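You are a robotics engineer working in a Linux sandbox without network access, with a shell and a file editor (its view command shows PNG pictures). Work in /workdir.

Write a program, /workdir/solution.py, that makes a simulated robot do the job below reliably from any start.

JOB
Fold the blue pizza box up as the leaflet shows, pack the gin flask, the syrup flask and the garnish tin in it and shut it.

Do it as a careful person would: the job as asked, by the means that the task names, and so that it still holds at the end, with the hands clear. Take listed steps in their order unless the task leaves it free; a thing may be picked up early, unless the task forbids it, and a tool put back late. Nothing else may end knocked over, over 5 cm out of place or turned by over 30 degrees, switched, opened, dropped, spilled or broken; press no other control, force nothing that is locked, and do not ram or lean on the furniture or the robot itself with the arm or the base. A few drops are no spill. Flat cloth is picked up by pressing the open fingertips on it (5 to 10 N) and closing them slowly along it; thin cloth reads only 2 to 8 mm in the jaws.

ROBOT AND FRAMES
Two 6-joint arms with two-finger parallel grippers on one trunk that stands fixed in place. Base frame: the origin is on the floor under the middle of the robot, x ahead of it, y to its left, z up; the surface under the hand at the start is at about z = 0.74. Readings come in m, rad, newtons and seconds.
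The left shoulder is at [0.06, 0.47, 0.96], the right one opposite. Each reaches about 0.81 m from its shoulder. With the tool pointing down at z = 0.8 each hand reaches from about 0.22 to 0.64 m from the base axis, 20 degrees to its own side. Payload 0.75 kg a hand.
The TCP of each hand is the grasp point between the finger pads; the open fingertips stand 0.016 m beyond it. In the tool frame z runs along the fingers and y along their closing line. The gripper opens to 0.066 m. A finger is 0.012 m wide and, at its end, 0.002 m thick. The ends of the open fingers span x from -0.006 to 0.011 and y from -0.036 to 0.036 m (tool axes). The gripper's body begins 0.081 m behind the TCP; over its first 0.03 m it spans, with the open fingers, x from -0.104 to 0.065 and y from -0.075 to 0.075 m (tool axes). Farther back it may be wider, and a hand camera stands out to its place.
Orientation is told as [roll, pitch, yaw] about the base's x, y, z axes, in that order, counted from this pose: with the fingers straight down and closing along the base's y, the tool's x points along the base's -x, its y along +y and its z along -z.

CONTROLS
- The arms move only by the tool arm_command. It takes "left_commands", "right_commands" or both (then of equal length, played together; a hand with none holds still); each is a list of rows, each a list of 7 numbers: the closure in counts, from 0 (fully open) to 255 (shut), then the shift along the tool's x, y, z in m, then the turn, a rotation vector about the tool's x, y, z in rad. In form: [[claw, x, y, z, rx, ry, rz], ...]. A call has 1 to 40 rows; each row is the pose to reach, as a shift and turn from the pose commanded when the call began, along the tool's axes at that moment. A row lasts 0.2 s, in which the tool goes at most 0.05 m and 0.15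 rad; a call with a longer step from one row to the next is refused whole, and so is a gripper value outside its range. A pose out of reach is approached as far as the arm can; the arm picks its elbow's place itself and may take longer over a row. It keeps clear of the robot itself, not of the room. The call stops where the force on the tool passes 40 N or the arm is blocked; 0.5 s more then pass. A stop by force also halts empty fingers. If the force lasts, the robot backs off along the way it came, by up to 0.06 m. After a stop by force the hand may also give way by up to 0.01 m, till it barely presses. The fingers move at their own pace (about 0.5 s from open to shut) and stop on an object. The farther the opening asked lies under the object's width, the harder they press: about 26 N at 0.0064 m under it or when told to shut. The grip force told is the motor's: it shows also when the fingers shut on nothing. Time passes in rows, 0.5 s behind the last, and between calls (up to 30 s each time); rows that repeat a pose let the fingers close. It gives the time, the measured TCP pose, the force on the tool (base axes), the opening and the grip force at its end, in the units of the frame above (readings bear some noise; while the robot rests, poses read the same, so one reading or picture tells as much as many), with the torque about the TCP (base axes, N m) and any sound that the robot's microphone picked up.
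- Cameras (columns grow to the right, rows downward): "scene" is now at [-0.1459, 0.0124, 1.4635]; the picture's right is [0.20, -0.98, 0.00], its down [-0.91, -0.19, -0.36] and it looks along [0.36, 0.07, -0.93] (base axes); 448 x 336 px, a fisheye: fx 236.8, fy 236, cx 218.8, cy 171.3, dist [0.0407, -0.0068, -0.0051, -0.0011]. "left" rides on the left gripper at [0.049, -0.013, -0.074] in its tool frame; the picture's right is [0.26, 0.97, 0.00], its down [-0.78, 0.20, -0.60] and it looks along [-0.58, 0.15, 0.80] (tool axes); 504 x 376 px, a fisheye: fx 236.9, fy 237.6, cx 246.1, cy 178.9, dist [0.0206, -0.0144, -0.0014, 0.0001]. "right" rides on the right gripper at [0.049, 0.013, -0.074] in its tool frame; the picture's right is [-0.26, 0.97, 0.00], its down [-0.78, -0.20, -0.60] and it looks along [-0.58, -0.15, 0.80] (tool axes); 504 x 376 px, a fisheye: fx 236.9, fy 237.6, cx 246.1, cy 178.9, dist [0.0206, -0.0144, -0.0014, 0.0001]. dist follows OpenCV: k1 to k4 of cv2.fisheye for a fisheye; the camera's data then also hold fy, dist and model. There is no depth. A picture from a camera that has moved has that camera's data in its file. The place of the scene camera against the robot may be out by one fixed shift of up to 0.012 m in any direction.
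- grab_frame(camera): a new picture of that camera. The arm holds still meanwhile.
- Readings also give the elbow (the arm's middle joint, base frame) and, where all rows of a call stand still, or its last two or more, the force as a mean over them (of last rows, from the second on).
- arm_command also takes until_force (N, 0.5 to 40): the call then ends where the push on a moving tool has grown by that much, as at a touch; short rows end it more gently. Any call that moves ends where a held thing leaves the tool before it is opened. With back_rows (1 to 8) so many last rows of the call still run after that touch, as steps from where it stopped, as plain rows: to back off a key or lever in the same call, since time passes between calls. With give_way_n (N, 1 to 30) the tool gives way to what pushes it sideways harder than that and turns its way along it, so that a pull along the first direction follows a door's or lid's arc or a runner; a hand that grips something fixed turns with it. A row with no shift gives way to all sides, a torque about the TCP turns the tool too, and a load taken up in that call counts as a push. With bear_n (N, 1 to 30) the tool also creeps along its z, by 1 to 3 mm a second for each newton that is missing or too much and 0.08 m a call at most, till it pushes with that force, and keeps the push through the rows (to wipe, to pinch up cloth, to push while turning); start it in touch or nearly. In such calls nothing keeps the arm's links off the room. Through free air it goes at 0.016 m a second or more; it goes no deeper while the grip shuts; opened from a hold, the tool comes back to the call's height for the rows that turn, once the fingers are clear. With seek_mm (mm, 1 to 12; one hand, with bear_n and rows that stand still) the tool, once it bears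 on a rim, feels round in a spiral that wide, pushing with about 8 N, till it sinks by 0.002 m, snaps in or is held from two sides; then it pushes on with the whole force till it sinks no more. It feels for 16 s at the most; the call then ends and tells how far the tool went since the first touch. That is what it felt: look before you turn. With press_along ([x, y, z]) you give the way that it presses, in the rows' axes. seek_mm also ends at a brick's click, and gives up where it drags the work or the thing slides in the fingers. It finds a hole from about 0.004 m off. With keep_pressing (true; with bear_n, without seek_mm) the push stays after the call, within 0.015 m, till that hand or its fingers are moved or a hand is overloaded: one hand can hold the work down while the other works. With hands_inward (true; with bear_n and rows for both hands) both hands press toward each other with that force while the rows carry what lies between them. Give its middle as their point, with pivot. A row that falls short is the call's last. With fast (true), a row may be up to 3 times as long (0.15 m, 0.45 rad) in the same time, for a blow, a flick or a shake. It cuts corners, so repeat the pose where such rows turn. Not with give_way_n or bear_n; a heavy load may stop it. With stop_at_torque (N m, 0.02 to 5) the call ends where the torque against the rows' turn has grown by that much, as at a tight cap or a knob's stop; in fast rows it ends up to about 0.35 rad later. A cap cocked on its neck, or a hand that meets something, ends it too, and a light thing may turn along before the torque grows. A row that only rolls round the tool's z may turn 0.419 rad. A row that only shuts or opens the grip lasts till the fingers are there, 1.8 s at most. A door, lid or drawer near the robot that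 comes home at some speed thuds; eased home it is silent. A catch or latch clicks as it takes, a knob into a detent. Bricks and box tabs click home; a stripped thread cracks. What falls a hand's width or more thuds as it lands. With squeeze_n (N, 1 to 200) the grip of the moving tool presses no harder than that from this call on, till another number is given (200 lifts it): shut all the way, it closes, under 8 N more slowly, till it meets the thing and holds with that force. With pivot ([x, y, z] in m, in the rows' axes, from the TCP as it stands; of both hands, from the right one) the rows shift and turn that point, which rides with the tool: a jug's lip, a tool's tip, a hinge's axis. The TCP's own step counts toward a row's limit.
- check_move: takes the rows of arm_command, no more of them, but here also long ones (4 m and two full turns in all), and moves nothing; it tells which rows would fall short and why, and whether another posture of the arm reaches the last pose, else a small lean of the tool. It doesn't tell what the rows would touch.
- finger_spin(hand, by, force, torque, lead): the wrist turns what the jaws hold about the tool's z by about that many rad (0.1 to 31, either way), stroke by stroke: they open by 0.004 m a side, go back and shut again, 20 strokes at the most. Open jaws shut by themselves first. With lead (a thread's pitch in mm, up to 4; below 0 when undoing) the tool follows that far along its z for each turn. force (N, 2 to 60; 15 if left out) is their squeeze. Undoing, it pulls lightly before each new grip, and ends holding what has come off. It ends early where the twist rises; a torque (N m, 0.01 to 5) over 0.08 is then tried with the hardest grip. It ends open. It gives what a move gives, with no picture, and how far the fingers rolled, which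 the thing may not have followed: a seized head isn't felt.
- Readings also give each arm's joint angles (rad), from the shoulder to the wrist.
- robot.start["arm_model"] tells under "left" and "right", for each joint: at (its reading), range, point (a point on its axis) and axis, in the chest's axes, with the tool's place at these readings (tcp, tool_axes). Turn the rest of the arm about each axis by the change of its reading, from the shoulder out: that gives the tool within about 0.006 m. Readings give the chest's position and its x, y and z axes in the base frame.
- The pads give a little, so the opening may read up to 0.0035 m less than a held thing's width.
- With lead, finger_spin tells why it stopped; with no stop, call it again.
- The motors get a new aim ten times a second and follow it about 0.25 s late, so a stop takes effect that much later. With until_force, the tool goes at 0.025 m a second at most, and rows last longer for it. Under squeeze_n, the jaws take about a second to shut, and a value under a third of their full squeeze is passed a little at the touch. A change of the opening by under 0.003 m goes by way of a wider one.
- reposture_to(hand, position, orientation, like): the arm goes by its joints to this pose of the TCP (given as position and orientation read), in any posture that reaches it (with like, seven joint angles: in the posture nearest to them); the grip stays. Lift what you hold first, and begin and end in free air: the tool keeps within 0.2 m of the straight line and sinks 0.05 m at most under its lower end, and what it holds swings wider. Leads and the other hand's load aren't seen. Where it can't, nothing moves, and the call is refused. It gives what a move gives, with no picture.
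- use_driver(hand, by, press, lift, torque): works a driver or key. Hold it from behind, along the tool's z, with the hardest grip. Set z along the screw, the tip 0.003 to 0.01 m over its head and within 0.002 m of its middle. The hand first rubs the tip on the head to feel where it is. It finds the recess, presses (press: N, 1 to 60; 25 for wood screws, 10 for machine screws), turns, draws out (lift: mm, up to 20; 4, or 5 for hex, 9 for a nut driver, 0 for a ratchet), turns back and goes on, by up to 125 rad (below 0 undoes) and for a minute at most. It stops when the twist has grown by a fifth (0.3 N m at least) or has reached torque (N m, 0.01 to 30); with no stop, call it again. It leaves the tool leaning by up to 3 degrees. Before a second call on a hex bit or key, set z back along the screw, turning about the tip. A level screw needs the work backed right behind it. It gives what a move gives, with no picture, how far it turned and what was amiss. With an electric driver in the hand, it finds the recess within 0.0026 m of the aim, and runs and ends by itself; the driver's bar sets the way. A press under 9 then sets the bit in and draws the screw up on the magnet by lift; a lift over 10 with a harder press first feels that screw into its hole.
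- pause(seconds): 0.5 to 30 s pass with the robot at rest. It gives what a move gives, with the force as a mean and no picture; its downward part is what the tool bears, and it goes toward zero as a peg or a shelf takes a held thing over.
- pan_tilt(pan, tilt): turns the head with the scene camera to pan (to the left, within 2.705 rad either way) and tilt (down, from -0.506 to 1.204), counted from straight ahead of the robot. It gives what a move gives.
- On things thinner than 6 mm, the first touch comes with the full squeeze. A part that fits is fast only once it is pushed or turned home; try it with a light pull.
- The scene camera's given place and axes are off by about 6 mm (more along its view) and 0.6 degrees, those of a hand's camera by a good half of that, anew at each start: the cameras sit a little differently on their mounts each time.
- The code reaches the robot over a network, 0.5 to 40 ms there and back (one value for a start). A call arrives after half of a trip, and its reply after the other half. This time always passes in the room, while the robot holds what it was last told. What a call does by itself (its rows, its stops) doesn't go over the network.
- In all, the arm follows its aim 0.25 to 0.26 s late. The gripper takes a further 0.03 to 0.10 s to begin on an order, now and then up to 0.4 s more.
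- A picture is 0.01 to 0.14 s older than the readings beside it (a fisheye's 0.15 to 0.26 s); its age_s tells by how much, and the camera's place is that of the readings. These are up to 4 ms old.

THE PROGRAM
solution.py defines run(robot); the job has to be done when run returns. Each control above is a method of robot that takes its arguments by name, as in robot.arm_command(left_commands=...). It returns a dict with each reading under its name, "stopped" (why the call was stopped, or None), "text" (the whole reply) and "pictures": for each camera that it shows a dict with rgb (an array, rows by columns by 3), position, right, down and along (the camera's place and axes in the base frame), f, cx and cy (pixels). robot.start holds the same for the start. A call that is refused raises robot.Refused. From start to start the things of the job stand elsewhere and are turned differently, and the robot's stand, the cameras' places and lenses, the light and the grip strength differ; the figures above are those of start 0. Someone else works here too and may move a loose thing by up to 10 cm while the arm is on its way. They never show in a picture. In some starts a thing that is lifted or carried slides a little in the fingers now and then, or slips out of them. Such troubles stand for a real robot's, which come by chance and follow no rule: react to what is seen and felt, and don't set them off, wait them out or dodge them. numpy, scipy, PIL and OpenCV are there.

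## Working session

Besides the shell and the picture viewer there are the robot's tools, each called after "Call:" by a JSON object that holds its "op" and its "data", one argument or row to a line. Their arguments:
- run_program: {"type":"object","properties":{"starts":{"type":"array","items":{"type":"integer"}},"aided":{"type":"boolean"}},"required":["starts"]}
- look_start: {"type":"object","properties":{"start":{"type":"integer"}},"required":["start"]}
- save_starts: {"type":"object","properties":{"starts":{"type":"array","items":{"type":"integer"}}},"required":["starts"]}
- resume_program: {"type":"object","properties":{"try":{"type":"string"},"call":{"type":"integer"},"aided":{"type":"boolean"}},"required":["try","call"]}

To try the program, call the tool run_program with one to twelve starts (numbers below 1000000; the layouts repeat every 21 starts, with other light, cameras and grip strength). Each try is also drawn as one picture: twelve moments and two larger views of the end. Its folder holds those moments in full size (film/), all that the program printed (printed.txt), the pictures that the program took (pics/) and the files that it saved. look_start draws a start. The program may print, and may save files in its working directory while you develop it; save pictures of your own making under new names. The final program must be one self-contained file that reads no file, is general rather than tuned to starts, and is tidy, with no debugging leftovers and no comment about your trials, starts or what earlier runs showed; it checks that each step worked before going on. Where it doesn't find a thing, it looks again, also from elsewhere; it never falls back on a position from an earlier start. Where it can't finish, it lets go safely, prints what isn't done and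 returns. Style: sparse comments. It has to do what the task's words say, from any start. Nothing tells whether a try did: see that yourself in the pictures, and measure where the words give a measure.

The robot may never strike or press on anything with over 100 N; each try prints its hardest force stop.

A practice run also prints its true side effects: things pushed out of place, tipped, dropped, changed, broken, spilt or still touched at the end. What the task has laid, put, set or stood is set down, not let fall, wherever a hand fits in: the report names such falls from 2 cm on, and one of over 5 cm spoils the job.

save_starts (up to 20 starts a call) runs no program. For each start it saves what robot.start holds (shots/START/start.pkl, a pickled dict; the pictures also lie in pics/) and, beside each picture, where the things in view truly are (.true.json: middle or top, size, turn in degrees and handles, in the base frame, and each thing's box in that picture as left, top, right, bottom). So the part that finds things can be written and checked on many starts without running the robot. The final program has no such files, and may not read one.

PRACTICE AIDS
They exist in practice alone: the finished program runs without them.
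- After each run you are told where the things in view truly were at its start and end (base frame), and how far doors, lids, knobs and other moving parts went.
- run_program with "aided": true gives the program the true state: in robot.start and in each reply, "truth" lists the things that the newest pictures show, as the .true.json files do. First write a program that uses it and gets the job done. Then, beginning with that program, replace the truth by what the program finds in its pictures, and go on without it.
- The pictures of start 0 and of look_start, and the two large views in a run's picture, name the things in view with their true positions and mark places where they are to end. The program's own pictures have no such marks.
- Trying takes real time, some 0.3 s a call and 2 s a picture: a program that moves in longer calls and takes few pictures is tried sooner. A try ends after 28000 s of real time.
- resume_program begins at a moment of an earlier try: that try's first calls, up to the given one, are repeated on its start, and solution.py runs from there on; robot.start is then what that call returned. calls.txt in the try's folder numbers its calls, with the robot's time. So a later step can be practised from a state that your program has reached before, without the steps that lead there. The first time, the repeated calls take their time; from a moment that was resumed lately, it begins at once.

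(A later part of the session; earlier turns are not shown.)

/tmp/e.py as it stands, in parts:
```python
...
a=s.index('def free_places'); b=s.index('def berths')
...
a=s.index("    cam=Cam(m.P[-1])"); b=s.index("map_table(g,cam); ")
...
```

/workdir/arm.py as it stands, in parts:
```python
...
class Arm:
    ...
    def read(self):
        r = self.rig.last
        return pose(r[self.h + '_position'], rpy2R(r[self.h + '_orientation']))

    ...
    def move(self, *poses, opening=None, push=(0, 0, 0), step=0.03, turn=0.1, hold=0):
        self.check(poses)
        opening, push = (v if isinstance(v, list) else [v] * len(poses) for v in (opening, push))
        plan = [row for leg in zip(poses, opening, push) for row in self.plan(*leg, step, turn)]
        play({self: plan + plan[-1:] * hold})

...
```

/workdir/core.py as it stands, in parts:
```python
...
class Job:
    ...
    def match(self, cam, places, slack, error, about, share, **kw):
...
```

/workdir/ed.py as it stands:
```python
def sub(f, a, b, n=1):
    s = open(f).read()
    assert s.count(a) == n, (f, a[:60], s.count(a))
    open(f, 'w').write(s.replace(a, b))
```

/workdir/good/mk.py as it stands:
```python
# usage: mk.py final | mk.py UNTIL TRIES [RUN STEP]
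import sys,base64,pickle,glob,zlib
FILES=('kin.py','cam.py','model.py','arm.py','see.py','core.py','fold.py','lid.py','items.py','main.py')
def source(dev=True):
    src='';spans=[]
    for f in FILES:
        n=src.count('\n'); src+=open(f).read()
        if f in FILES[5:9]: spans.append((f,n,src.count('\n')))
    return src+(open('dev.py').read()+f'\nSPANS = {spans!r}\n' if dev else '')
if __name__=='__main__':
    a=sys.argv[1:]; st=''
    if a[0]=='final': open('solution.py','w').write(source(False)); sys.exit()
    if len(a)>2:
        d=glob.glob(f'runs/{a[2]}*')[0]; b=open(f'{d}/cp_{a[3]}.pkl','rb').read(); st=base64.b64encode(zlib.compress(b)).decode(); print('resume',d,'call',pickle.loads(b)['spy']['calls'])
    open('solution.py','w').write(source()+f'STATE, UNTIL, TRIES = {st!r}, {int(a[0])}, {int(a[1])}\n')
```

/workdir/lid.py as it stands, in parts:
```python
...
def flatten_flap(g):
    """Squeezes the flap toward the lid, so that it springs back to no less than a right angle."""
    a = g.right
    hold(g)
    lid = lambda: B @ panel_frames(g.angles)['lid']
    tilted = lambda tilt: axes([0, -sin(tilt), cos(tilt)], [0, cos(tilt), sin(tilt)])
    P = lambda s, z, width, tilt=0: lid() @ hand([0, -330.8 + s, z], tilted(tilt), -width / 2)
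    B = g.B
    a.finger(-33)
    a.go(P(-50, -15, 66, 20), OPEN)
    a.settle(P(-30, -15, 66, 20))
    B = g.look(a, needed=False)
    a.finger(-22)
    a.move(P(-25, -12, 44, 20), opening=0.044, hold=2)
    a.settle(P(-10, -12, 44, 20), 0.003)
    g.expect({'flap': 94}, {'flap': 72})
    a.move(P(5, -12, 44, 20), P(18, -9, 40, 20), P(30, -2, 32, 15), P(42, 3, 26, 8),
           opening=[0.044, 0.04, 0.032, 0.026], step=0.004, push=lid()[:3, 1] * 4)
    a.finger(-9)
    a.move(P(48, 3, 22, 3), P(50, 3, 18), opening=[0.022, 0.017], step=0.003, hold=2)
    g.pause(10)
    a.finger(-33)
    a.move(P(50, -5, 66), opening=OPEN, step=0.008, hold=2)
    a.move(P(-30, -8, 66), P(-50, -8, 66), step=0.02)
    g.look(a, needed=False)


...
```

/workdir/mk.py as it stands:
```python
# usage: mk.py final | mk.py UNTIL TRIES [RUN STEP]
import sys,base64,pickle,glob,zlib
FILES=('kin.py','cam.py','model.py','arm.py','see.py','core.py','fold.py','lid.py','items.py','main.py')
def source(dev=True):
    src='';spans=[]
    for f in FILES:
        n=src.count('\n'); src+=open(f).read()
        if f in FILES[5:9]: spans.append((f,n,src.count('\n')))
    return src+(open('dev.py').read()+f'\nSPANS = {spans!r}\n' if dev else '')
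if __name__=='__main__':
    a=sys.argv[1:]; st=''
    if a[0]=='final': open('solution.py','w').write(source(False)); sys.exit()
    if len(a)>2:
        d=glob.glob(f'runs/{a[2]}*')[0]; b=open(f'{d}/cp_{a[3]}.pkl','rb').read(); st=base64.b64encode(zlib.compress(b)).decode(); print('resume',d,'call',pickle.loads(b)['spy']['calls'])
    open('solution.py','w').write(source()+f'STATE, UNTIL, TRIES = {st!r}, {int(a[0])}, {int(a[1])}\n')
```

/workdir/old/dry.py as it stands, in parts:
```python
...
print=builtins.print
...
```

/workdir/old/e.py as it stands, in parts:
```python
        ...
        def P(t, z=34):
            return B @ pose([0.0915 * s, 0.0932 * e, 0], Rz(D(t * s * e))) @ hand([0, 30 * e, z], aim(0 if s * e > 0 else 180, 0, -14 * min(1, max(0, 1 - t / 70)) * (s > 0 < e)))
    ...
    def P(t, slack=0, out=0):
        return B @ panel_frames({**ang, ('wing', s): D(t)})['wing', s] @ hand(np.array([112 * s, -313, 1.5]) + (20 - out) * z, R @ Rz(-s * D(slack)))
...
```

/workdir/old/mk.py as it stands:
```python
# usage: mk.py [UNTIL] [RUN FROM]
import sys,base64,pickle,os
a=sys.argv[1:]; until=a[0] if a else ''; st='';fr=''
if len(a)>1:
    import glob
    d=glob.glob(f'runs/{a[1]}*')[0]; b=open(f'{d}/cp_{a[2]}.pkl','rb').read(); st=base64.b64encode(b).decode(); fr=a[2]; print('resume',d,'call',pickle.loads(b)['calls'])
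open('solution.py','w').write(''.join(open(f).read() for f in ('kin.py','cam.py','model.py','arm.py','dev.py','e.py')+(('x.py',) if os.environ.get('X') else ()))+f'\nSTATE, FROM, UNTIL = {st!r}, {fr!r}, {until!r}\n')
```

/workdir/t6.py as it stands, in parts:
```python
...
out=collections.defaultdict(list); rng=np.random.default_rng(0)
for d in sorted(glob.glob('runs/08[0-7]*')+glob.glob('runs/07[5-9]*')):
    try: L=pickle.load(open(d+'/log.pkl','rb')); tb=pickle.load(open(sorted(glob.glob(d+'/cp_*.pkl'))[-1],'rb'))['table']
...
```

Call:
{"op": "run_program", "data": {
  "starts": [2011,2002,2006],
  "aided": true
}}

```text
start 2011: the program ran to its end; ended at 1076 s after 580 calls; force stops 0; side effects: none; picture: runs/094_start2011/film.png
truly, at the start (base frame, m): blue pizza box middle [0.457, -0.233, 0.741], turned -180.0 degrees; gin flask middle [0.314, -0.01, 0.751], turned -29.0 degrees; blue pizza box inside top [0.457, -0.234, 0.743], turned -180.0 degrees; syrup flask middle [0.356, 0.116, 0.751], turned 93.0 degrees; garnish tin middle [0.57, 0.121, 0.752], turned -143.0 degrees; blue pizza box right front ear middle [0.339, -0.111, 0.741], turned to -0.0 degrees (shut 90.0, open 0.0); blue pizza box right side middle [0.339, -0.233, 0.741], turned to 0.0 degrees (shut 90.0, open 0.0); blue pizza box front wall middle [0.456, -0.11, 0.741], turned to -0.0 degrees (shut 90.0, open 0.0); blue pizza box wall top middle [0.456, -0.081, 0.741], turned to -0.0 degrees (shut 90.0, open 0.0); blue pizza box inner wall middle [0.456, -0.053, 0.741], turned to 0.0 degrees (shut 90.0, open 0.0); blue pizza box right back ear middle [0.34, -0.355, 0.741], turned to 0.0 degrees (shut 90.0, open 0.0); blue pizza box back wall middle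 [0.457, -0.355, 0.741], turned to -0.0 degrees (shut 90.0, open 0.0); siphon spout middle [0.542, 0.38, 0.778], turned -90.0 degrees; blue pizza box left front ear middle [0.573, -0.11, 0.741], turned to -0.0 degrees (shut 90.0, open 0.0); blue pizza box left side middle [0.574, -0.232, 0.741], turned to 0.0 degrees (shut 90.0, open 0.0); riser tube middle [0.54, 0.48, 0.831], turned -90.0 degrees
truly, at the end (base frame, m): blue pizza box middle [0.375, -0.032, 0.741], turned -179.0 degrees; blue pizza box inside top [0.375, -0.034, 0.743], turned -179.0 degrees; blue pizza box wall top middle [0.372, 0.061, 0.793], turned to 80.9 degrees (shut 90.0, open 0.0); blue pizza box front wall middle [0.372, 0.064, 0.767], turned to 89.5 degrees (shut 90.0, open 0.0); blue pizza box inner wall middle [0.373, 0.057, 0.768], turned to 98.2 degrees (shut 90.0, open 0.0); riser tube middle [0.54, 0.48, 0.831], turned -90.0 degrees; siphon spout middle [0.542, 0.38, 0.778], turned -90.0 degrees; blue pizza box back wall middle [0.377, -0.129, 0.767], turned to 90.5 degrees (shut 90.0, open 0.0)
truly, parts that move: blue pizza box right front ear turns from 90 (shut) to 0 (open) degrees: -0 at the start, -68.7 to 145.3 on the way, 89.6 at the end; blue pizza box right side turns from 90 (shut) to 0 (open) degrees: 0 at the start, 0 to 158 on the way, 89.8 at the end; blue pizza box front wall turns from 90 (shut) to 0 (open) degrees: -0 at the start, -3.3 to 90.5 on the way, 89.5 at the end; blue pizza box wall top turns from 90 (shut) to 0 (open) degrees: -0 at the start, -0.3 to 98.2 on the way, 80.9 at the end; blue pizza box inner wall turns from 90 (shut) to 0 (open) degrees: 0 at the start, 0 to 110.7 on the way, 98.2 at the end; blue pizza box right back ear turns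 from 90 (shut) to 0 (open) degrees: 0 at the start, -68.6 to 155.1 on the way, 92.2 at the end; blue pizza box back wall turns from 90 (shut) to 0 (open) degrees: -0 at the start, -2.7 to 90.6 on the way, 90.5 at the end; blue pizza box left front ear turns from 90 (shut) to 0 (open) degrees: -0 at the start, -76.3 to 141.9 on the way, 89.6 at the end

start 2002: the program ran to its end; ended at 915 s after 477 calls; force stops 0; side effects: kit front is still touched; kit inner is still touched; picture: runs/094_start2002/film.png
truly, at the start (base frame, m): blue pizza box middle [0.445, -0.097, 0.741], turned -167.0 degrees; gin flask middle [0.304, 0.135, 0.751], turned 140.0 degrees; blue pizza box inside top [0.445, -0.099, 0.743], turned -167.0 degrees; syrup flask middle [0.336, 0.238, 0.751], turned 76.0 degrees; garnish tin middle [0.448, 0.203, 0.752], turned 19.0 degrees; blue pizza box right front ear middle [0.303, -0.005, 0.741], turned to -0.0 degrees (shut 90.0, open 0.0); blue pizza box right side middle [0.331, -0.124, 0.741], turned to 0.0 degrees (shut 90.0, open 0.0); blue pizza box front wall middle [0.417, 0.022, 0.741], turned to -0.0 degrees (shut 90.0, open 0.0); blue pizza box wall top middle [0.411, 0.05, 0.741], turned to -0.0 degrees (shut 90.0, open 0.0); blue pizza box inner wall middle [0.404, 0.077, 0.741], turned to 0.0 degrees (shut 90.0, open 0.0); blue pizza box right back ear middle [0.359, -0.243, 0.741], turned to 0.0 degrees (shut 90.0, open 0.0); siphon spout middle [0.492, 0.48, 0.778], turned -90.0 degrees; blue pizza box back wall middle [0.473, -0.217, 0.741], turned to -0.0 degrees (shut 90.0, open 0.0); blue pizza box left front ear middle [0.531, 0.048, 0.741], turned to -0.0 degrees (shut 90.0, open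 0.0); blue pizza box left side middle [0.559, -0.071, 0.741], turned to 0.0 degrees (shut 90.0, open 0.0); riser tube middle [0.49, 0.58, 0.831], turned -90.0 degrees
truly, at the end (base frame, m): blue pizza box middle [0.363, -0.031, 0.748], turned 180.0 degrees; gin flask middle [0.309, 0.163, 0.751], turned -84.0 degrees; blue pizza box inside top [0.363, -0.033, 0.75], turned 180.0 degrees; syrup flask middle [0.336, 0.238, 0.751], turned 76.0 degrees; garnish tin middle [0.448, 0.203, 0.752], turned 19.0 degrees; blue pizza box inner wall middle [0.363, 0.059, 0.776], turned to 98.2 degrees (shut 90.0, open 0.0); blue pizza box front wall middle [0.363, 0.065, 0.775], turned to 89.6 degrees (shut 90.0, open 0.0); blue pizza box wall top middle [0.363, 0.062, 0.801], turned to 82.3 degrees (shut 90.0, open 0.0); blue pizza box lid flap middle [0.36, -0.305, 0.898], turned to 97.3 degrees (shut 90.0, open 0.0); blue pizza box right front ear middle [0.301, 0.062, 0.774], turned to 89.6 degrees (shut 90.0, open 0.0); blue pizza box left side middle [0.454, -0.032, 0.775], turned to 90.1 degrees (shut 90.0, open 0.0); blue pizza box right side middle [0.271, -0.031, 0.773], turned to 90.1 degrees (shut 90.0, open 0.0); blue pizza box lid middle [0.361, -0.244, 0.83], turned to -2.6 degrees (shut 90.0, open 0.0); blue pizza box left lid wing middle [0.459, -0.238, 0.847], turned to 55.1 degrees (shut 90.0, open 0.0); blue pizza box right lid wing middle [0.262, -0.237, 0.844], turned to 53.7 degrees (shut 90.0, open 0.0); blue pizza box left back ear middle [0.425, -0.124, 0.773], turned to 91.6 degrees (shut 90.0, open 0.0)
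truly, parts that move: blue pizza box right front ear turns from 90 (shut) to 0 (open) degrees: -0 at the start, -69.2 to 144.1 on the way, 89.6 at the end; blue pizza box right side turns from 90 (shut) to 0 (open) degrees: 0 at the start, 0 to 158.2 on the way, 90.1 at the end; blue pizza box front wall turns from 90 (shut) to 0 (open) degrees: -0 at the start, -5 to 90.5 on the way, 89.6 at the end; blue pizza box wall top turns from 90 (shut) to 0 (open) degrees: -0 at the start, -0.3 to 98.5 on the way, 82.3 at the end; blue pizza box inner wall turns from 90 (shut) to 0 (open) degrees: 0 at the start, 0 to 110 on the way, 98.2 at the end; blue pizza box right back ear turns from 90 (shut) to 0 (open) degrees: 0 at the start, -69.2 to 156.7 on the way, 93.3 at the end; blue pizza box back wall turns from 90 (shut) to 0 (open) degrees: -0 at the start, -2.6 to 90.5 on the way, 37.9 at the end; blue pizza box left front ear turns from 90 (shut) to 0 (open) degrees: -0 at the start, -76.3 to 143.7 on the way, 89.6 at the end

start 2006: the program ran to its end; ended at 1046 s after 547 calls; force stops 0; side effects: none; picture: runs/094_start2006/film.png
truly, at the start (base frame, m): blue pizza box middle [0.444, -0.298, 0.741], turned 177.0 degrees; gin flask middle [0.377, 0.082, 0.751], turned 84.0 degrees; blue pizza box inside top [0.444, -0.3, 0.743], turned 177.0 degrees; syrup flask middle [0.424, -0.012, 0.751], turned -96.0 degrees; garnish tin middle [0.594, 0.079, 0.752], turned 70.0 degrees; blue pizza box right side middle [0.327, -0.292, 0.741], turned to 0.0 degrees (shut 90.0, open 0.0); blue pizza box right front ear middle [0.333, -0.17, 0.741], turned to -0.0 degrees (shut 90.0, open 0.0); blue pizza box right back ear middle [0.321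, -0.414, 0.741], turned to 0.0 degrees (shut 90.0, open 0.0); blue pizza box front wall middle [0.45, -0.176, 0.741], turned to -0.0 degrees (shut 90.0, open 0.0); blue pizza box back wall middle [0.438, -0.42, 0.741], turned to -0.0 degrees (shut 90.0, open 0.0); blue pizza box wall top middle [0.452, -0.147, 0.741], turned to -0.0 degrees (shut 90.0, open 0.0); blue pizza box inner wall middle [0.453, -0.119, 0.741], turned to 0.0 degrees (shut 90.0, open 0.0); blue pizza box left side middle [0.561, -0.304, 0.741], turned to 0.0 degrees (shut 90.0, open 0.0); blue pizza box left front ear middle [0.567, -0.182, 0.741], turned to -0.0 degrees (shut 90.0, open 0.0); blue pizza box left back ear middle [0.555, -0.426, 0.741], turned to 0.0 degrees (shut 90.0, open 0.0); blue pizza box right lid wing middle [0.325, -0.535, 0.741], turned to 0.0 degrees (shut 90.0, open 0.0)
truly, at the end (base frame, m): blue pizza box middle [0.361, -0.039, 0.741], turned 178.0 degrees; blue pizza box inside top [0.361, -0.041, 0.743], turned 178.0 degrees; blue pizza box wall top middle [0.364, 0.055, 0.793], turned to 84.3 degrees (shut 90.0, open 0.0); blue pizza box front wall middle [0.364, 0.058, 0.767], turned to 89.5 degrees (shut 90.0, open 0.0); blue pizza box inner wall middle [0.364, 0.051, 0.768], turned to 94.9 degrees (shut 90.0, open 0.0); blue pizza box back wall middle [0.358, -0.135, 0.767], turned to 90.5 degrees (shut 90.0, open 0.0)
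truly, parts that move: blue pizza box right side turns from 90 (shut) to 0 (open) degrees: 0 at the start, -0.1 to 156.6 on the way, 90.3 at the end; blue pizza box right front ear turns from 90 (shut) to 0 (open) degrees: -0 at the start, -64.8 to 144.5 on the way, 89.6 at the end; blue pizza box right back ear turns from 90 (shut) to 0 (open) degrees: 0 at the start, -64.8 to 155.1 on the way, 92.1 at the end; blue pizza box front wall turns from 90 (shut) to 0 (open) degrees: -0 at the start, -2.2 to 90.5 on the way, 89.5 at the end; blue pizza box back wall turns from 90 (shut) to 0 (open) degrees: -0 at the start, -2.5 to 90.6 on the way, 90.5 at the end; blue pizza box wall top turns from 90 (shut) to 0 (open) degrees: -0 at the start, -0.2 to 98 on the way, 84.3 at the end; blue pizza box inner wall turns from 90 (shut) to 0 (open) degrees: 0 at the start, 0 to 103.1 on the way, 94.9 at the end; blue pizza box left side turns from 90 (shut) to 0 (open) degrees: 0 at the start, 0 to 159.5 on the way, 90.1 at the end
Could not pack the gin flask this time: the gin flask slipped from the fingers.
```

```bash
cd /workdir && for s in 2011 2002 2006; do echo == $s; head -1 runs/094_start$s/out.txt | cut -c1-100; grep MODE runs/094_start$s/out.txt; grep "^--" runs/094_start$s/out.txt | sed -n '1,14p' | tr '\n' ';' | sed 's/-- //g' | cut -c1-700; echo; sed -n '/-- 14 /,$p' runs/094_start$s/out.txt | grep -E "gin=|syr=|gar=|box=|^--|FAILED|CRASH|GAVE|item |END|shut:24|Error|File" | cut -c1-170; done
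```

```text
== 2011
MODE 0 [0.33, 0.13] [0.457, -0.233, 0.741]
MODE 0 [0.33, 0.13] [0.457, -0.233, 0.741]
0 find the blank: call 0 t 0;1 lay the blank ready: call 14 t 18;2 fold up the far side: call 74 t 111;3 crease the near side: call 123 t 199;4 fold up the near side: call 152 t 260;5 turn the ears in: call 182 t 322;6 crease the front wall: call 252 t 498;7 roll the front wall over: call 282 t 554;8 click the tabs home: call 330 t 642;9 fold up the back wall: call 330 t 642;10 fold the far wing: call 354 t 694;11 fold the near wing: call 375 t 727;12 fold the flap: call 397 t 762;13 set the flap: call 415 t 797;

-- 14 pack the gin flask: call 449 t 860
   item gin[-5 -6 2] z0
#462 carry:79<pack:273 l[-94 172 49] o39 f32.9 gin=276,154,-2,0,52
#463 carry:80<pack:273 l[23 50 87] o39 f32.7 gin=392,4,179,4,88
#466 set_down:102<carry:86 l[28 49 47] o39 f33.3 gin=397,3,179,3,48
#468 set_down:102<carry:86 l[24 46 47] o39 f32.7 F[16 -22 -6] gin=393,0,178,4,48
#469 set_down:102<carry:86 l[29 46 53] o39 f33.2 gin=397,0,179,4,54
#470 set_down:105<carry:86 l[28 47 14] o39 f33.0 gin=397,1,179,3,16
#471 set_down:106<carry:86 l[28 47 13] o46 f0.0 gin=397,1,179,0,14
   item gin[-5 0 1] z0
-- 15 pack the syrup flask: call 474 t 895
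   item syr[-4 -6 1] z0
#481 carry:76<pack:273 l[8 176 6] o40 f32.4 syr=369,149,57,0,11
#482 carry:79<pack:273 l[11 173 47] o40 f33.2 syr=371,146,57,0,51
#483 carry:80<pack:273 l[-36 27 85] o39 f32.8 syr=334,-14,179,5,88
#486 set_down:102<carry:86 l[-37 25 43] o39 f32.7 syr=332,-16,179,4,46
#487 set_down:105<carry:86 l[-37 26 11] o39 f33.1 syr=331,-15,179,4,15
#488 set_down:106<carry:86 l[-40 27 6] o47 f1.2 syr=332,-15,179,0,14
   item syr[-4 -2 0] z0
   item gin[-6 0 -1] z0
-- 16 pack the garnish tin: call 491 t 921
   item gar[0 -1 0] z0
#498 carry:79<pack:273 l[206 153 43] o46 f32.4 gar=569,120,-144,1,47
#499 carry:80<pack:273 l[-15 -37 77] o46 f32.5 gar=351,-66,-174,2,79
#502 set_down:102<carry:86 l[-3 -52 45] o46 f32.6 gar=362,-81,-173,1,47
#503 set_down:102<carry:86 l[-5 -50 38] o46 f31.7 F[13 -24 -7] gar=360,-79,-173,2,41
#504 set_down:102<carry:86 l[-5 -51 46] o46 f32.7 gar=361,-80,-173,1,49
#505 set_down:105<carry:86 l[1 -62 15] o46 f31.7 gar=366,-91,-173,2,17
   item gin[-4 0 0] z0
   item gar[1 -1 0] z0
-- 17 keep the items clear of the flap: call 509 t 946
   item gin[-4 -13 1] z0
#518 carry:79<pack:273 l[24 33 42] o39 f32.9 gin=393,3,179,1,46
#519 carry:80<pack:273 l[30 40 79] o39 f33.2 gin=399,9,179,1,84
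#522 set_down:102<carry:86 l[28 27 47] o39 f32.8 gin=397,-3,179,3,51
#523 set_down:102<carry:86 l[30 30 45] o39 f33.2 gin=399,0,179,3,49
#525 set_down:102<carry:86 l[31 29 49] o39 f33.2 gin=400,-1,179,3,53
#526 set_down:105<carry:86 l[31 24 12] o39 f33.2 gin=399,-6,180,3,17
#527 set_down:106<carry:86 l[31 22 13] o46 f0.0 gin=399,-7,180,0,14
   item gin[-1 0 0] z0
   item syr[1 -3 2] z0
   item gar[0 1 0] z3
-- 18 tuck the wings in: call 530 t 970
#554 tuck_wings:200 l[-22 -41 138] o66 f0.4 r[17 -29 138] o66 f0.2 F[25 9 -7] w-=109 w+=103 box=373,-32,0,0 gin=405,-5,-180,0,14 syr=337,-14,180,0,14 gar=372,-90,-173,0,1
-- 19 shut the lid: call 561 t 1033
#571 shut:240 l[18 88 72] o66 f0.0 r[48 11 64] o66 f0.1 back=89 lid=83 flap=122 syr=338,-14,-180,0,14
#572 shut:241 l[10 155 114] o66 f0.1 back=91 lid=85 flap=94
#573 shut:242 r[48 17 46] o66 f0.2 lid=92
#575 shut:244 r[50 17 123] o66 f0.0
   see #577 look:89<shut:245 162/163 odd6 local[9 3 7] world[7 1] 0 back:90(90) lid:91(92)
#578 park:49<shut:246 l[-115 308 349] o66 f0.0
#579 park:49<shut:246 r[-133 -353 327] o66 f0.0
-- DONE t 1076
END e-+=90 s-=90 front=90 top=81 inner=98 e--=92 back=90 e++=90 s+=90 w-=88 lid=92 flap=95 e+-=92 w+=88
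== 2002
MODE 1 [0.35, 0.23] [0.445, -0.097, 0.741]
MODE 1 [0.35, 0.23] [0.445, -0.097, 0.741]
0 find the blank: call 0 t 0;1 lay the blank ready: call 14 t 18;2 fold up the far side: call 87 t 136;3 crease the near side: call 134 t 223;4 fold up the near side: call 163 t 285;5 turn the ears in: call 193 t 347;6 crease the front wall: call 263 t 526;7 roll the front wall over: call 293 t 583;8 click the tabs home: call 337 t 664;9 fold up the back wall: call 337 t 664;10 fold the far wing: call 361 t 718;11 fold the near wing: call 382 t 750;12 fold the flap: call 403 t 784;13 set the flap: call 421 t 820;

== 2006
MODE 2 [0.35, 0.04] [0.444, -0.298, 0.741]
MODE 2 [0.35, 0.04] [0.444, -0.298, 0.741]
0 find the blank: call 0 t 0;1 lay the blank ready: call 14 t 18;2 fold up the far side: call 61 t 91;3 crease the near side: call 110 t 181;4 fold up the near side: call 139 t 241;5 turn the ears in: call 169 t 304;6 crease the front wall: call 239 t 485;7 roll the front wall over: call 269 t 542;8 click the tabs home: call 313 t 627;9 fold up the back wall: call 313 t 627;10 fold the far wing: call 337 t 680;11 fold the near wing: call 358 t 714;12 fold the flap: call 376 t 747;13 set the flap: call 391 t 781;

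-- 14 pack the gin flask: call 410 t 818
   item gin[-7 5 2] z0
#421 carry:79<pack:273 l[213 192 48] o0 f25.5 gin=568,151,91,0,11
   FAILED set_down:104<carry:86 the gin flask slipped from the fingers
   item gin[-6 5 2] z0
#437 carry:79<pack:273 l[213 193 47] o39 f32.8 gin=566,152,91,1,47
#438 carry:80<pack:273 l[27 56 80] o39 f33.0 gin=391,26,-1,3,79
#441 set_down:102<carry:86 l[33 43 50] o40 f33.3 inner=95 gin=396,14,2,18,51
#442 set_down:102<carry:86 l[32 41 43] o39 f32.9 gin=394,15,1,24,46
#443 set_down:102<carry:86 l[32 42 40] o39 f33.4 box=365,-33,2,0 gin=394,19,2,28,43
#444 set_down:102<carry:86 l[29 41 39] o39 f33.1 gin=391,19,2,29,43
#445 set_down:105<carry:86 l[35 27 15] o39 f33.2 back=34 gin=397,3,1,0,14
#447 set_down:107<carry:86 l[29 60 84] o66 f0.1 gin=392,4,3,0,14
   item gin[-1 2 1] z0
-- 15 pack the syrup flask: call 449 t 874
   item syr[-1 5 4] z0
#458 carry:79<pack:273 l[87 168 47] o39 f33.9 syr=456,128,-123,1,49
#459 carry:80<pack:273 l[-32 30 87] o39 f33.3 syr=330,-21,179,2,89
#462 set_down:102<carry:86 l[-28 37 43] o39 f33.2 syr=334,-14,-178,3,44
#463 set_down:102<carry:86 l[-31 33 45] o39 f32.8 syr=332,-18,-177,2,46
#464 set_down:105<carry:86 l[-32 35 13] o39 f32.8 syr=330,-16,-177,1,14
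   item syr[1 3 2] z0
   item gin[1 7 4] z0
-- 16 pack the garnish tin: call 468 t 899
   item gar[3 4 0] z-9
#476 carry:79<pack:273 l[237 107 32] o45 f32.9 gar=592,82,70,1,45
#477 carry:80<pack:273 l[-15 -23 71] o45 f32.6 gar=344,-57,44,1,83
#480 set_down:102<carry:86 l[-3 -39 35] o45 f32.9 gar=358,-71,45,3,47
#483 set_down:102<carry:86 l[-1 -40 41] o45 f32.9 gar=360,-73,45,2,53
#484 set_down:105<carry:86 l[6 -52 8] o45 f32.8 gar=368,-84,45,3,20
#485 set_down:106<carry:86 l[7 -52 7] o54 f0.1 gar=368,-85,45,0,15
   item gin[2 9 7] z0
   item gar[6 6 0] z0
-- 17 keep the items clear of the flap: call 488 t 924
-- 18 tuck the wings in: call 488 t 924
#494 hold:15<tuck_wings:166 l[2 98 27] o8 f32.7 box=356,-41,-2,0 gin=386,-7,-1,0,14 syr=322,-23,179,0,14 gar=355,-94,41,0,15
#504 tuck_wings:172 l[26 99 42] o66 f0.1 box=355,-45,-3,0 gin=386,-12,-2,0,14 syr=322,-26,178,0,14 gar=354,-98,40,0,15
#521 tuck_wings:200 l[-15 -26 129] o66 f1.0 r[18 -28 135] o66 f0.2 s-=92 s+=92 w-=110 lid=41 w+=109 box=359,-40,-3,0 gin=390,-5,-2,0,14 syr=326,-20,178,0,14 gar=358,-92,4
-- 19 shut the lid: call 528 t 1003
#538 shut:240 l[8 82 74] o66 f0.0 r[49 6 69] o66 f0.0 back=89 s+=90 w-=88 lid=82 w+=88 flap=120
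#539 shut:241 l[3 149 117] o66 f0.0 lid=85 flap=94
#540 shut:242 r[48 12 50] o66 f0.2 lid=92 flap=92
#542 shut:244 r[49 12 124] o66 f0.1
#544 look:87<shut:245 s-=90
   see #544 look:89<shut:245 153/152 odd6 local[1 -2 6] world[4 -2] 1 back:90(90) lid:91(92) w-:93(88)
#545 park:49<shut:246 l[-121 311 348] o66 f0.1
#546 park:49<shut:246 r[-98 -355 326] o66 f0.0
-- DONE t 1046
END s-=90 e-+=90 e--=92 front=90 back=90 top=84 inner=95 s+=90 e++=90 e+-=92 w-=88 lid=92 w+=88 flap=92
```

```bash
cd /workdir && sed -n '/-- 12 /,$p' runs/094_start2002/out.txt | cut -c1-190
```

```text
-- 12 fold the flap: call 403 t 784
#404 hold:15<fold_flap:91 l[7 81 28] o9 f24.6 box=361,-38,-1,1
#405 hold:16<fold_flap:91 l[7 81 25] o9 f24.7
#406 hold:17<fold_flap:91 l[7 80 25] o9 f25.1 box=361,-35,-1,1
#407 fold_flap:95 r[9 -356 206] o66 f0.2
#408 fold_flap:96 r[8 -343 197] o66 f0.1
#409 fold_flap:96 r[5 -343 202] o66 f0.0
#410 fold_flap:96 r[4 -343 197] o66 f0.1
#411 fold_flap:96 r[5 -344 201] o66 f0.1
   see #413 look:89<fold_flap:97 127/130 odd1 local[9 0 3] world[-1 0] 1 
#414 fold_flap:98 r[7 -306 148] o66 f0.1
#415 fold_flap:99 r[6 -306 147] o2 f24.9 flap=0.6
#416 fold_flap:101 r[4 -271 146] o2 f25.1 lid=1.2 flap=122
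#418 fold_flap:103 r[5 -281 160] o2 f25.1 flap=73
#419 fold_flap:104 r[6 -281 160] o30 f0.0 lid=-0.6
#420 fold_flap:105 r[3 -267 202] o30 f0.1
   see #421 watch:101<fold_flap:106 208/241 odd2 local[3 1 0] world[3 1] -1 flap:75(72)
-- 13 set the flap: call 421 t 820
#422 hold:15<flatten_flap:112 l[6 80 27] o9 f24.6
#423 hold:16<flatten_flap:112 l[6 80 25] o9 f25.5 box=358,-36,0,1
#424 hold:17<flatten_flap:112 l[7 80 25] o9 f25.2
#425 flatten_flap:118 r[2 -337 152] o66 f0.1
#426 flatten_flap:119 r[3 -322 140] o66 f0.1
   see #428 look:89<flatten_flap:120 114/114 odd6 local[-2 -5 5] world[0 -2] -0 
#429 flatten_flap:122 r[-3 -321 144] o44 f0.1
#430 flatten_flap:123 r[-1 -310 136] o44 f0.0
#431 flatten_flap:125 r[-4 -261 116] o26 f2.3 back=39 flap=140
#432 flatten_flap:128 r[-5 -253 119] o17 f1.2 flap=159
#434 flatten_flap:131 r[-2 -257 112] o66 f0.0 back=37 flap=96
#435 flatten_flap:132 r[-1 -341 164] o66 f0.1
   see #437 look:89<flatten_flap:133 160/166 odd2 local[-2 -8 2] world[-2 -5] 0 flap:76(96)
#438 hold:15<flatten_flap:112 l[6 80 27] o9 f25.1 box=363,-31,0,1
#439 hold:16<flatten_flap:112 l[7 80 27] o9 f24.8
#440 hold:17<flatten_flap:112 l[7 80 27] o9 f25.0
#441 flatten_flap:118 r[2 -343 155] o66 f0.0
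#442 flatten_flap:119 r[1 -327 142] o66 f0.0
#443 flatten_flap:119 r[-2 -324 141] o66 f0.0
#444 flatten_flap:119 r[-4 -325 144] o66 f0.1
#445 flatten_flap:119 r[0 -326 143] o66 f0.0
   see #447 look:89<flatten_flap:120 152/158 odd4 local[6 3 1] world[0 -1] 1 flap:75(96)
#448 flatten_flap:122 r[8 -314 141] o44 f0.0
#449 flatten_flap:123 r[8 -301 132] o44 f0.0
#450 flatten_flap:123 r[6 -300 131] o44 f0.0
#451 flatten_flap:125 r[3 -253 111] o26 f0.9 back=40 flap=149
#452 flatten_flap:128 r[3 -245 114] o16 f1.3 flap=163
#453 flatten_flap:129 lid=-2.6 flap=160
#454 flatten_flap:131 r[4 -247 107] o66 f0.1 back=38 flap=97
#455 flatten_flap:132 r[3 -332 158] o66 f0.1
   see #457 look:89<flatten_flap:133 168/172 odd3 local[-1 -8 3] world[-2 -4] 1 flap:74(97)
#458 hold:15<flatten_flap:112 l[6 80 31] o9 f25.4
#459 hold:16<flatten_flap:112 l[6 80 31] o9 f25.5 box=365,-34,-1,1
#460 hold:17<flatten_flap:112 l[6 80 30] o9 f25.3
#461 flatten_flap:118 r[1 -337 158] o66 f0.0
#462 flatten_flap:119 r[3 -323 146] o66 f0.2
#463 flatten_flap:119 r[3 -321 144] o66 f0.0
#464 flatten_flap:119 r[0 -321 145] o66 f0.0
#465 flatten_flap:119 r[4 -322 147] o66 f0.0
   see #467 look:89<flatten_flap:120 151/157 odd2 local[8 3 0] world[-2 0] 2 flap:73(97)
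#468 flatten_flap:122 r[11 -310 144] o44 f0.1 box=362,-32,-1,1
#469 flatten_flap:123 r[9 -299 135] o44 f0.1
#470 flatten_flap:125 r[8 -254 110] o26 f0.8 back=40 lid=-0.4 flap=148
#471 flatten_flap:128 r[4 -245 114] o21 f1.3 lid=-1.6 flap=154
#472 flatten_flap:129 lid=-2.6 flap=158
#473 flatten_flap:131 r[5 -248 107] o66 f0.1 back=38 flap=97
#474 flatten_flap:132 r[4 -331 162] o66 f0.1
   see #476 look:89<flatten_flap:133 161/167 odd4 local[-4 -8 3] world[-4 -5] 0 flap:75(97)
GAVE UP set the flap tries
END e-+=90 s-=90 front=90 top=82 inner=98 e--=93 back=38 e++=90 s+=90 w-=54 lid=-3 flap=97 e+-=92 w+=55
```

```bash
cd /workdir && sed -n '/-- 13 /,/-- 14/p' runs/094_start2011/out.txt | grep -E "see|flap=" | cut -c1-190; echo; for d in runs/08[0-7]* runs/09[0-2]*; do [ -f $d/out.txt ] && echo $d $(sed -n '/-- 13 /,/-- 14/p' $d/out.txt | grep -E "see .*flatten" | grep -oE "flap:[0-9]+\([0-9?]+\)|NO MATCH"); done; cat pv.py
```

```text
   see #423 look:89<flatten_flap:120 123/127 odd5 local[-14 2 -3] world[-6 2] -1 
#426 flatten_flap:125 r[-16 -265 88] o26 f0.8 back=32 lid=-2.0 flap=147
#427 flatten_flap:128 r[-17 -256 92] o17 f1.6 flap=160
#429 flatten_flap:131 r[-14 -260 84] o66 f0.0 flap=94
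   see #432 look:89<flatten_flap:133 167/184 odd6 local[-9 -4 -1] world[-8 -1] 0 flap:77(94)
   see #440 look:89<flatten_flap:120 127/134 odd8 local[-6 9 -6] world[-9 4] 0 flap:79(94)
#443 flatten_flap:125 r[-9 -260 82] o24 f0.9 flap=152
#444 flatten_flap:128 r[-9 -251 87] o16 f2.7 flap=161
#445 flatten_flap:129 flap=158
#446 flatten_flap:131 r[-11 -255 77] o66 f0.0 flap=95
   see #449 look:89<flatten_flap:133 164/169 odd5 local[-8 0 -2] world[-10 2] 1 flap:97(95)

runs/080_start10 flap:78(93) flap:77(93) flap:74(95) flap:72(95) flap:94(95)
runs/080_start20 flap:92(94)
runs/080_start29 flap:94(92)
runs/080_start35 NO MATCH flap:77(92) flap:76(92) flap:74(93) flap:72(93) flap:74(94) flap:73(94) flap:94(95)
runs/082_start20 flap:93(95)
runs/082_start32 flap:94(95)
runs/082_start36 flap:94(94)
runs/082_start39
runs/086_start28
runs/086_start30
runs/086_start35
runs/086_start39
runs/087_start21 flap:92(95)
runs/087_start22 flap:76(88) flap:82(88) flap:79(89) flap:78(89) flap:76(90) flap:76(90) flap:93(93)
runs/087_start24 flap:93(94)
runs/087_start25 flap:95(96)
runs/087_start33 flap:94(95)
runs/087_start36 flap:94(96)
runs/087_start38 flap:94(95)
runs/087_start39 flap:97(95)
runs/090_start1010 flap:85(95) flap:84(95) flap:94(96)
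runs/090_start1015 flap:70(92) flap:69(92) flap:94(93)
runs/090_start1023 flap:93(94)
runs/091_start1023
runs/092_start1010
# usage: pv.py RUN scale cols call... : logged pictures with fit (yellow) / prior (magenta); suffix n = no overlay
import sys,glob,pickle,zlib
from mk import source
exec(source(False)+open('draw.py').read())
def load(run): return pickle.load(open(glob.glob(f'runs/{run}*/log.pkl')[0],'rb'))
def cam_of(e):
    c=Cam.__new__(Cam); vars(c).update(e['cam']); c.rgb=cv2.imdecode(c.rgb,1); c.view=np.frombuffer(zlib.decompress(c.view),np.uint8).reshape(c.rgb.shape[:2]).astype(np.float32); return c
fr=lambda B,a:{k:B@F for k,F in panel_frames(a).items()}
if __name__=='__main__':
    K=float(sys.argv[2]); ims=[]
    for n in sys.argv[4:]:
        run,_,n=n.rpartition(':'); L=load(run or sys.argv[1])
        e=[e for e in L if e['call']==int(n.rstrip('n'))][-1]; c=cam_of(e); rot=c.rgb.shape[1]==504
        if n[-1]=='n': im=overlay(c,BOX,None,None,K,n,rot)
        elif 'args' in e:
            A=e['args']; im=overlay(c,BOX,e['fit'] and fr(*e['fit']),None,K,n,rot,None if e['fit'] else fr(A['places'][0],{**A['angles'],**A['options'][0]}))
        else:
            its=dict([e['item']]) if 'item' in e else e['items']; P=[];F={}
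            for k,T in its.items():
                for p in (GLASS if 'flask' in k else [Prism(0, DISC, 23, 24, [1] * 14, [24])]): q=Prism.__new__(Prism); vars(q).update(vars(p),part=k); P.append(q); F[k]=T
            im=overlay(c,P,F or None,None,K,n,rot)
        ims.append(im)
    sheet(ims,int(sys.argv[3]))
```

```bash
cd /workdir && python3 pv.py 094_start2002 1.3 3 437 437n 428 421 447n 094_start2011:449 && ls -t v | head -2
```

```text
a.png
o1.txt
```

View /workdir/v/a.png

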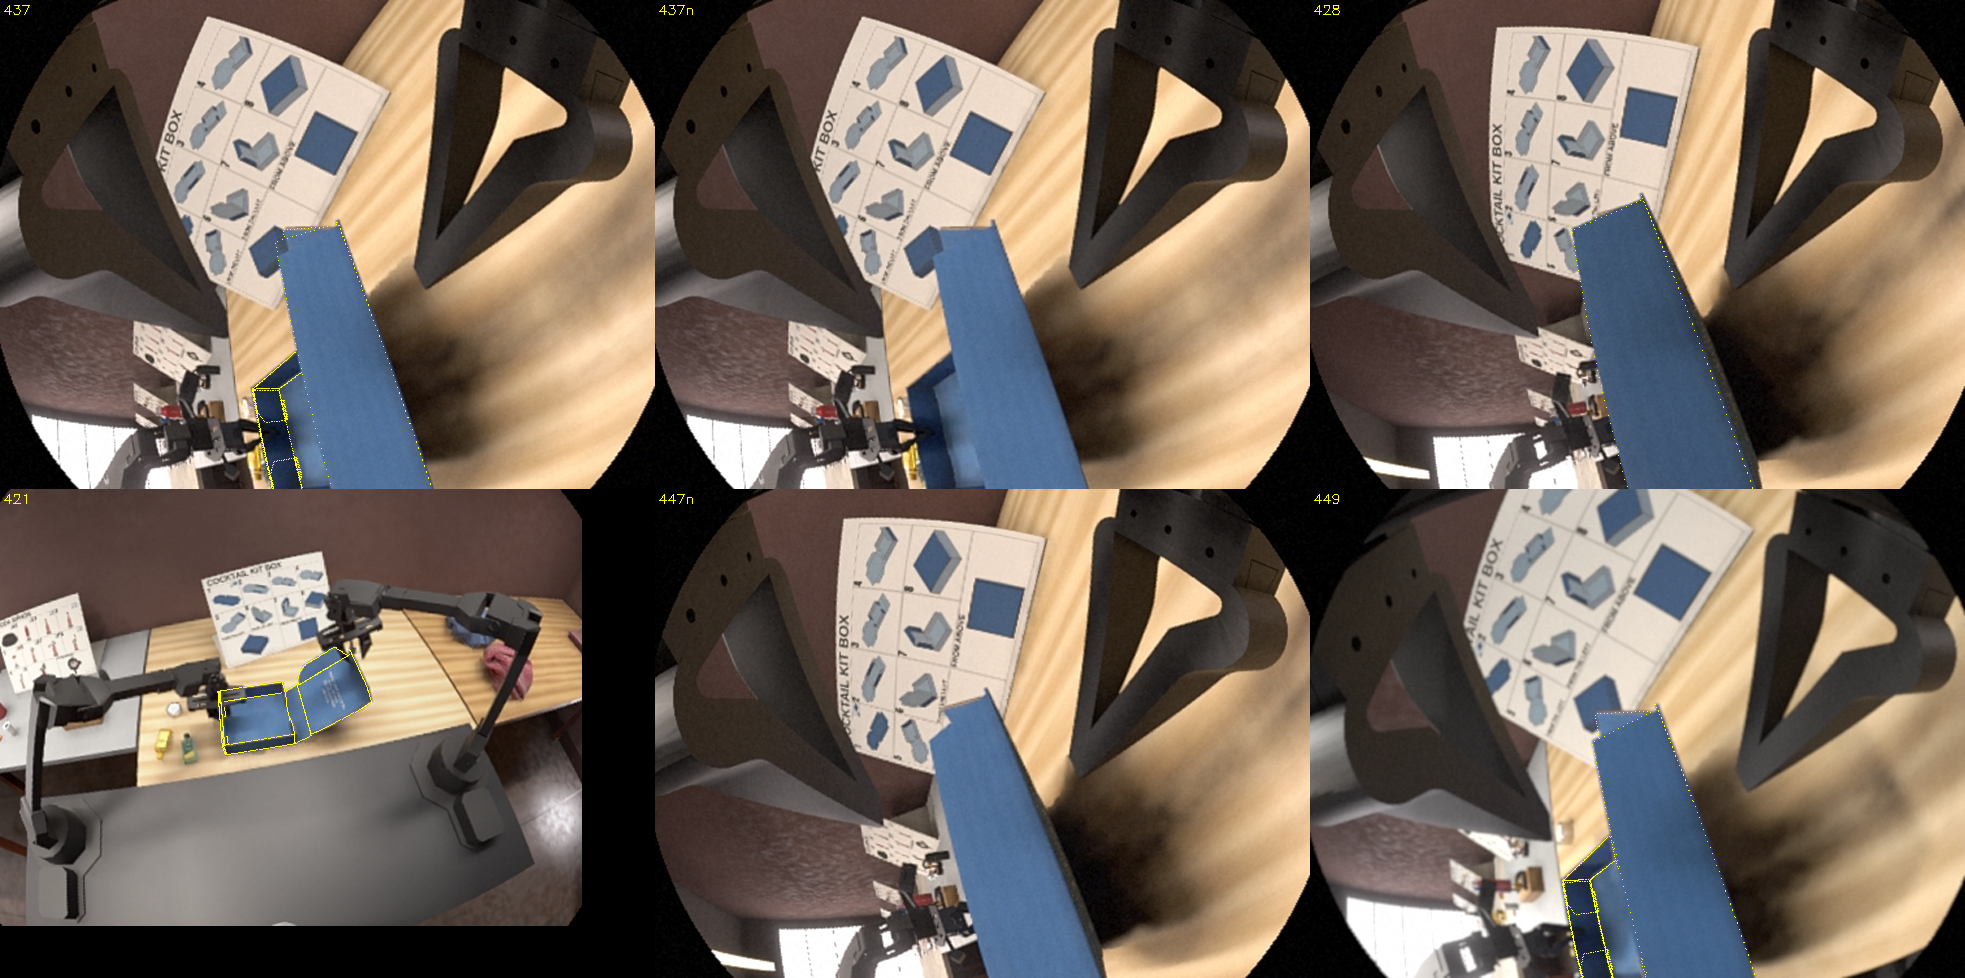

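```bash
cd /workdir && python3 - <<'E'
from ed import sub
sub('lid.py',"    a.move(P(-30, -8, 66), P(-50, -8, 66), step=0.02)\n","    # Face on, the flap's angle does not show, so the hand looks from above.\n    a.move(P(-30, -8, 66), P(-50, -8, 66), P(-63, 30, 66, -40), step=0.02)\n")
import glob,re,numpy as np
T={}
for d in sorted(glob.glob('runs/07[5-9]*')+glob.glob('runs/08[0-7]*')+glob.glob('runs/09[0-24]*')):
    try: s=open(d+'/out.txt').read()
    except Exception: continue
    parts=re.split(r'\n-- ','\n'+s)[1:]
    for p in parts:
        m=re.match(r'(\d+) ([^:]+): call',p)
        if m: T.setdefault(m[2],[]).append((len(re.findall(r'\n   see #',p)),len(re.findall('FAILED',p)),d[5:]))
for k,v in T.items():
    med=np.median([x[0] for x in v])
    print(k,len(v),'median looks',med,[(n,f,d.replace('_start',':')) for n,f,d in v if n>med+1 or f])
E
python3 dry.py 0 -u 14
```

```text
find the blank 46 median looks 2.0 []
lay the blank ready 46 median looks 3.0 [(6, 1, '075:11'), (6, 0, '076:1'), (3, 1, '076:2'), (8, 0, '077:4'), (9, 1, '077:6'), (10, 1, '077:7'), (11, 0, '078:7'), (7, 1, '080:20'), (5, 0, '080:29'), (5, 0, '082:32'), (11, 0, '082:39'), (5, 0, '086:28'), (5, 0, '086:39'), (6, 0, '087:22'), (6, 0, '087:25'), (6, 0, '087:38'), (5, 0, '087:39'), (6, 0, '090:1015'), (8, 0, '094:2002')]
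fold up the far side 43 median looks 4.0 [(9, 0, '075:5'), (12, 4, '076:4'), (9, 0, '076:5'), (9, 0, '080:35')]
crease the near side 38 median looks 4.0 [(8, 1, '082:36')]
fold up the near side 38 median looks 4.0 [(19, 4, '075:2'), (9, 1, '075:5')]
turn the ears in 37 median looks 10.0 [(18, 4, '076:2'), (13, 0, '087:36')]
crease the front wall 36 median looks 4.0 []
roll the front wall over 36 median looks 4.0 [(14, 2, '075:5'), (7, 0, '077:2'), (8, 1, '078:2'), (17, 0, '079:10'), (8, 1, '080:10')]
click the tabs home 34 median looks 0.0 [(2, 0, '090:1023')]
fold up the back wall 34 median looks 4.0 [(13, 0, '077:2')]
fold the far wing 33 median looks 2.0 []
fold the near wing 33 median looks 2.0 []
fold the flap 33 median looks 2.0 []
set the flap 33 median looks 2.0 [(4, 0, '078:9'), (6, 0, '080:10'), (9, 0, '080:35'), (8, 0, '087:22'), (4, 0, '090:1010'), (4, 0, '090:1015'), (6, 0, '094:2002'), (4, 0, '094:2011')]
pack the garnish tin 34 median looks 2.0 [(3, 1, '080:20'), (4, 4, '082:36')]
pack the gin flask 34 median looks 2.0 [(4, 0, '079:16'), (3, 1, '082:20'), (4, 0, '090:1015'), (3, 1, '094:2006')]
pack the syrup flask 33 median looks 2.0 [(3, 1, '075:11'), (3, 1, '087:21'), (4, 0, '087:33')]
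tuck the wings in 32 median looks 3.0 []
shut the lid 32 median looks 2.0 []
keep the items clear of the flap 2 median looks 1.0 []
0
   t 655 calls 254 cpu 2 {}
```

```bash
cd /workdir && sed -n '/-- 17 /,/-- 18/p' runs/094_start2011/out.txt | cut -c1-160; grep -h -A1 "items #" runs/094_start2011/out.txt | grep -o "items #[0-9]*" | tail -9 | tr '\n' ' '
```

```text
-- 17 keep the items clear of the flap: call 509 t 946
#510 carry:68<pack:273 l[25 59 91] o66 f0.0
   items #512 spot:47<carry:69 gin[-4 -13 1] syr[-1 -6 11] gar[-2 -19 0]
   item gin[-4 -13 1] z0
#513 carry:73<pack:273 l[24 61 91] o53 f0.0
#514 carry:74<pack:273 l[28 36 52] o53 f0.1
#515 carry:74<pack:273 l[26 37 43] o53 f0.0
#516 carry:75<pack:273 l[27 32 9] o53 f0.0
#517 carry:76<pack:273 l[27 30 9] o39 f32.7
#518 carry:79<pack:273 l[24 33 42] o39 f32.9 gin=393,3,179,1,46
#519 carry:80<pack:273 l[30 40 79] o39 f33.2 gin=399,9,179,1,84
   see #521 look:89<carry:82 95/96 odd3 local[0 -1 1] world[0 -1] 0 flap:101(95)
#522 set_down:102<carry:86 l[28 27 47] o39 f32.8 gin=397,-3,179,3,51
#523 set_down:102<carry:86 l[30 30 45] o39 f33.2 gin=399,0,179,3,49
#524 set_down:102<carry:86 l[29 31 45] o39 f33.0
#525 set_down:102<carry:86 l[31 29 49] o39 f33.2 gin=400,-1,179,3,53
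#526 set_down:105<carry:86 l[31 24 12] o39 f33.2 gin=399,-6,180,3,17
#527 set_down:106<carry:86 l[31 22 13] o46 f0.0 gin=399,-7,180,0,14
#528 set_down:107<carry:86 l[33 41 97] o66 f0.0
   see #530 spot:43<carry:90 116/124 odd3 local[-1 -1 2] world[0 -1] 1 
   items #530 spot:47<carry:90 gin[-2 -5 0] syr[-4 0 1] gar[1 -4 0]
   item gin[-1 0 0] z0
   item syr[1 -3 2] z0
   item gar[0 1 0] z3
-- 18 tuck the wings in: call 530 t 970
items #256 items #455 items #474 items #477 items #491 items #494 items #509 items #512 items #530 
```

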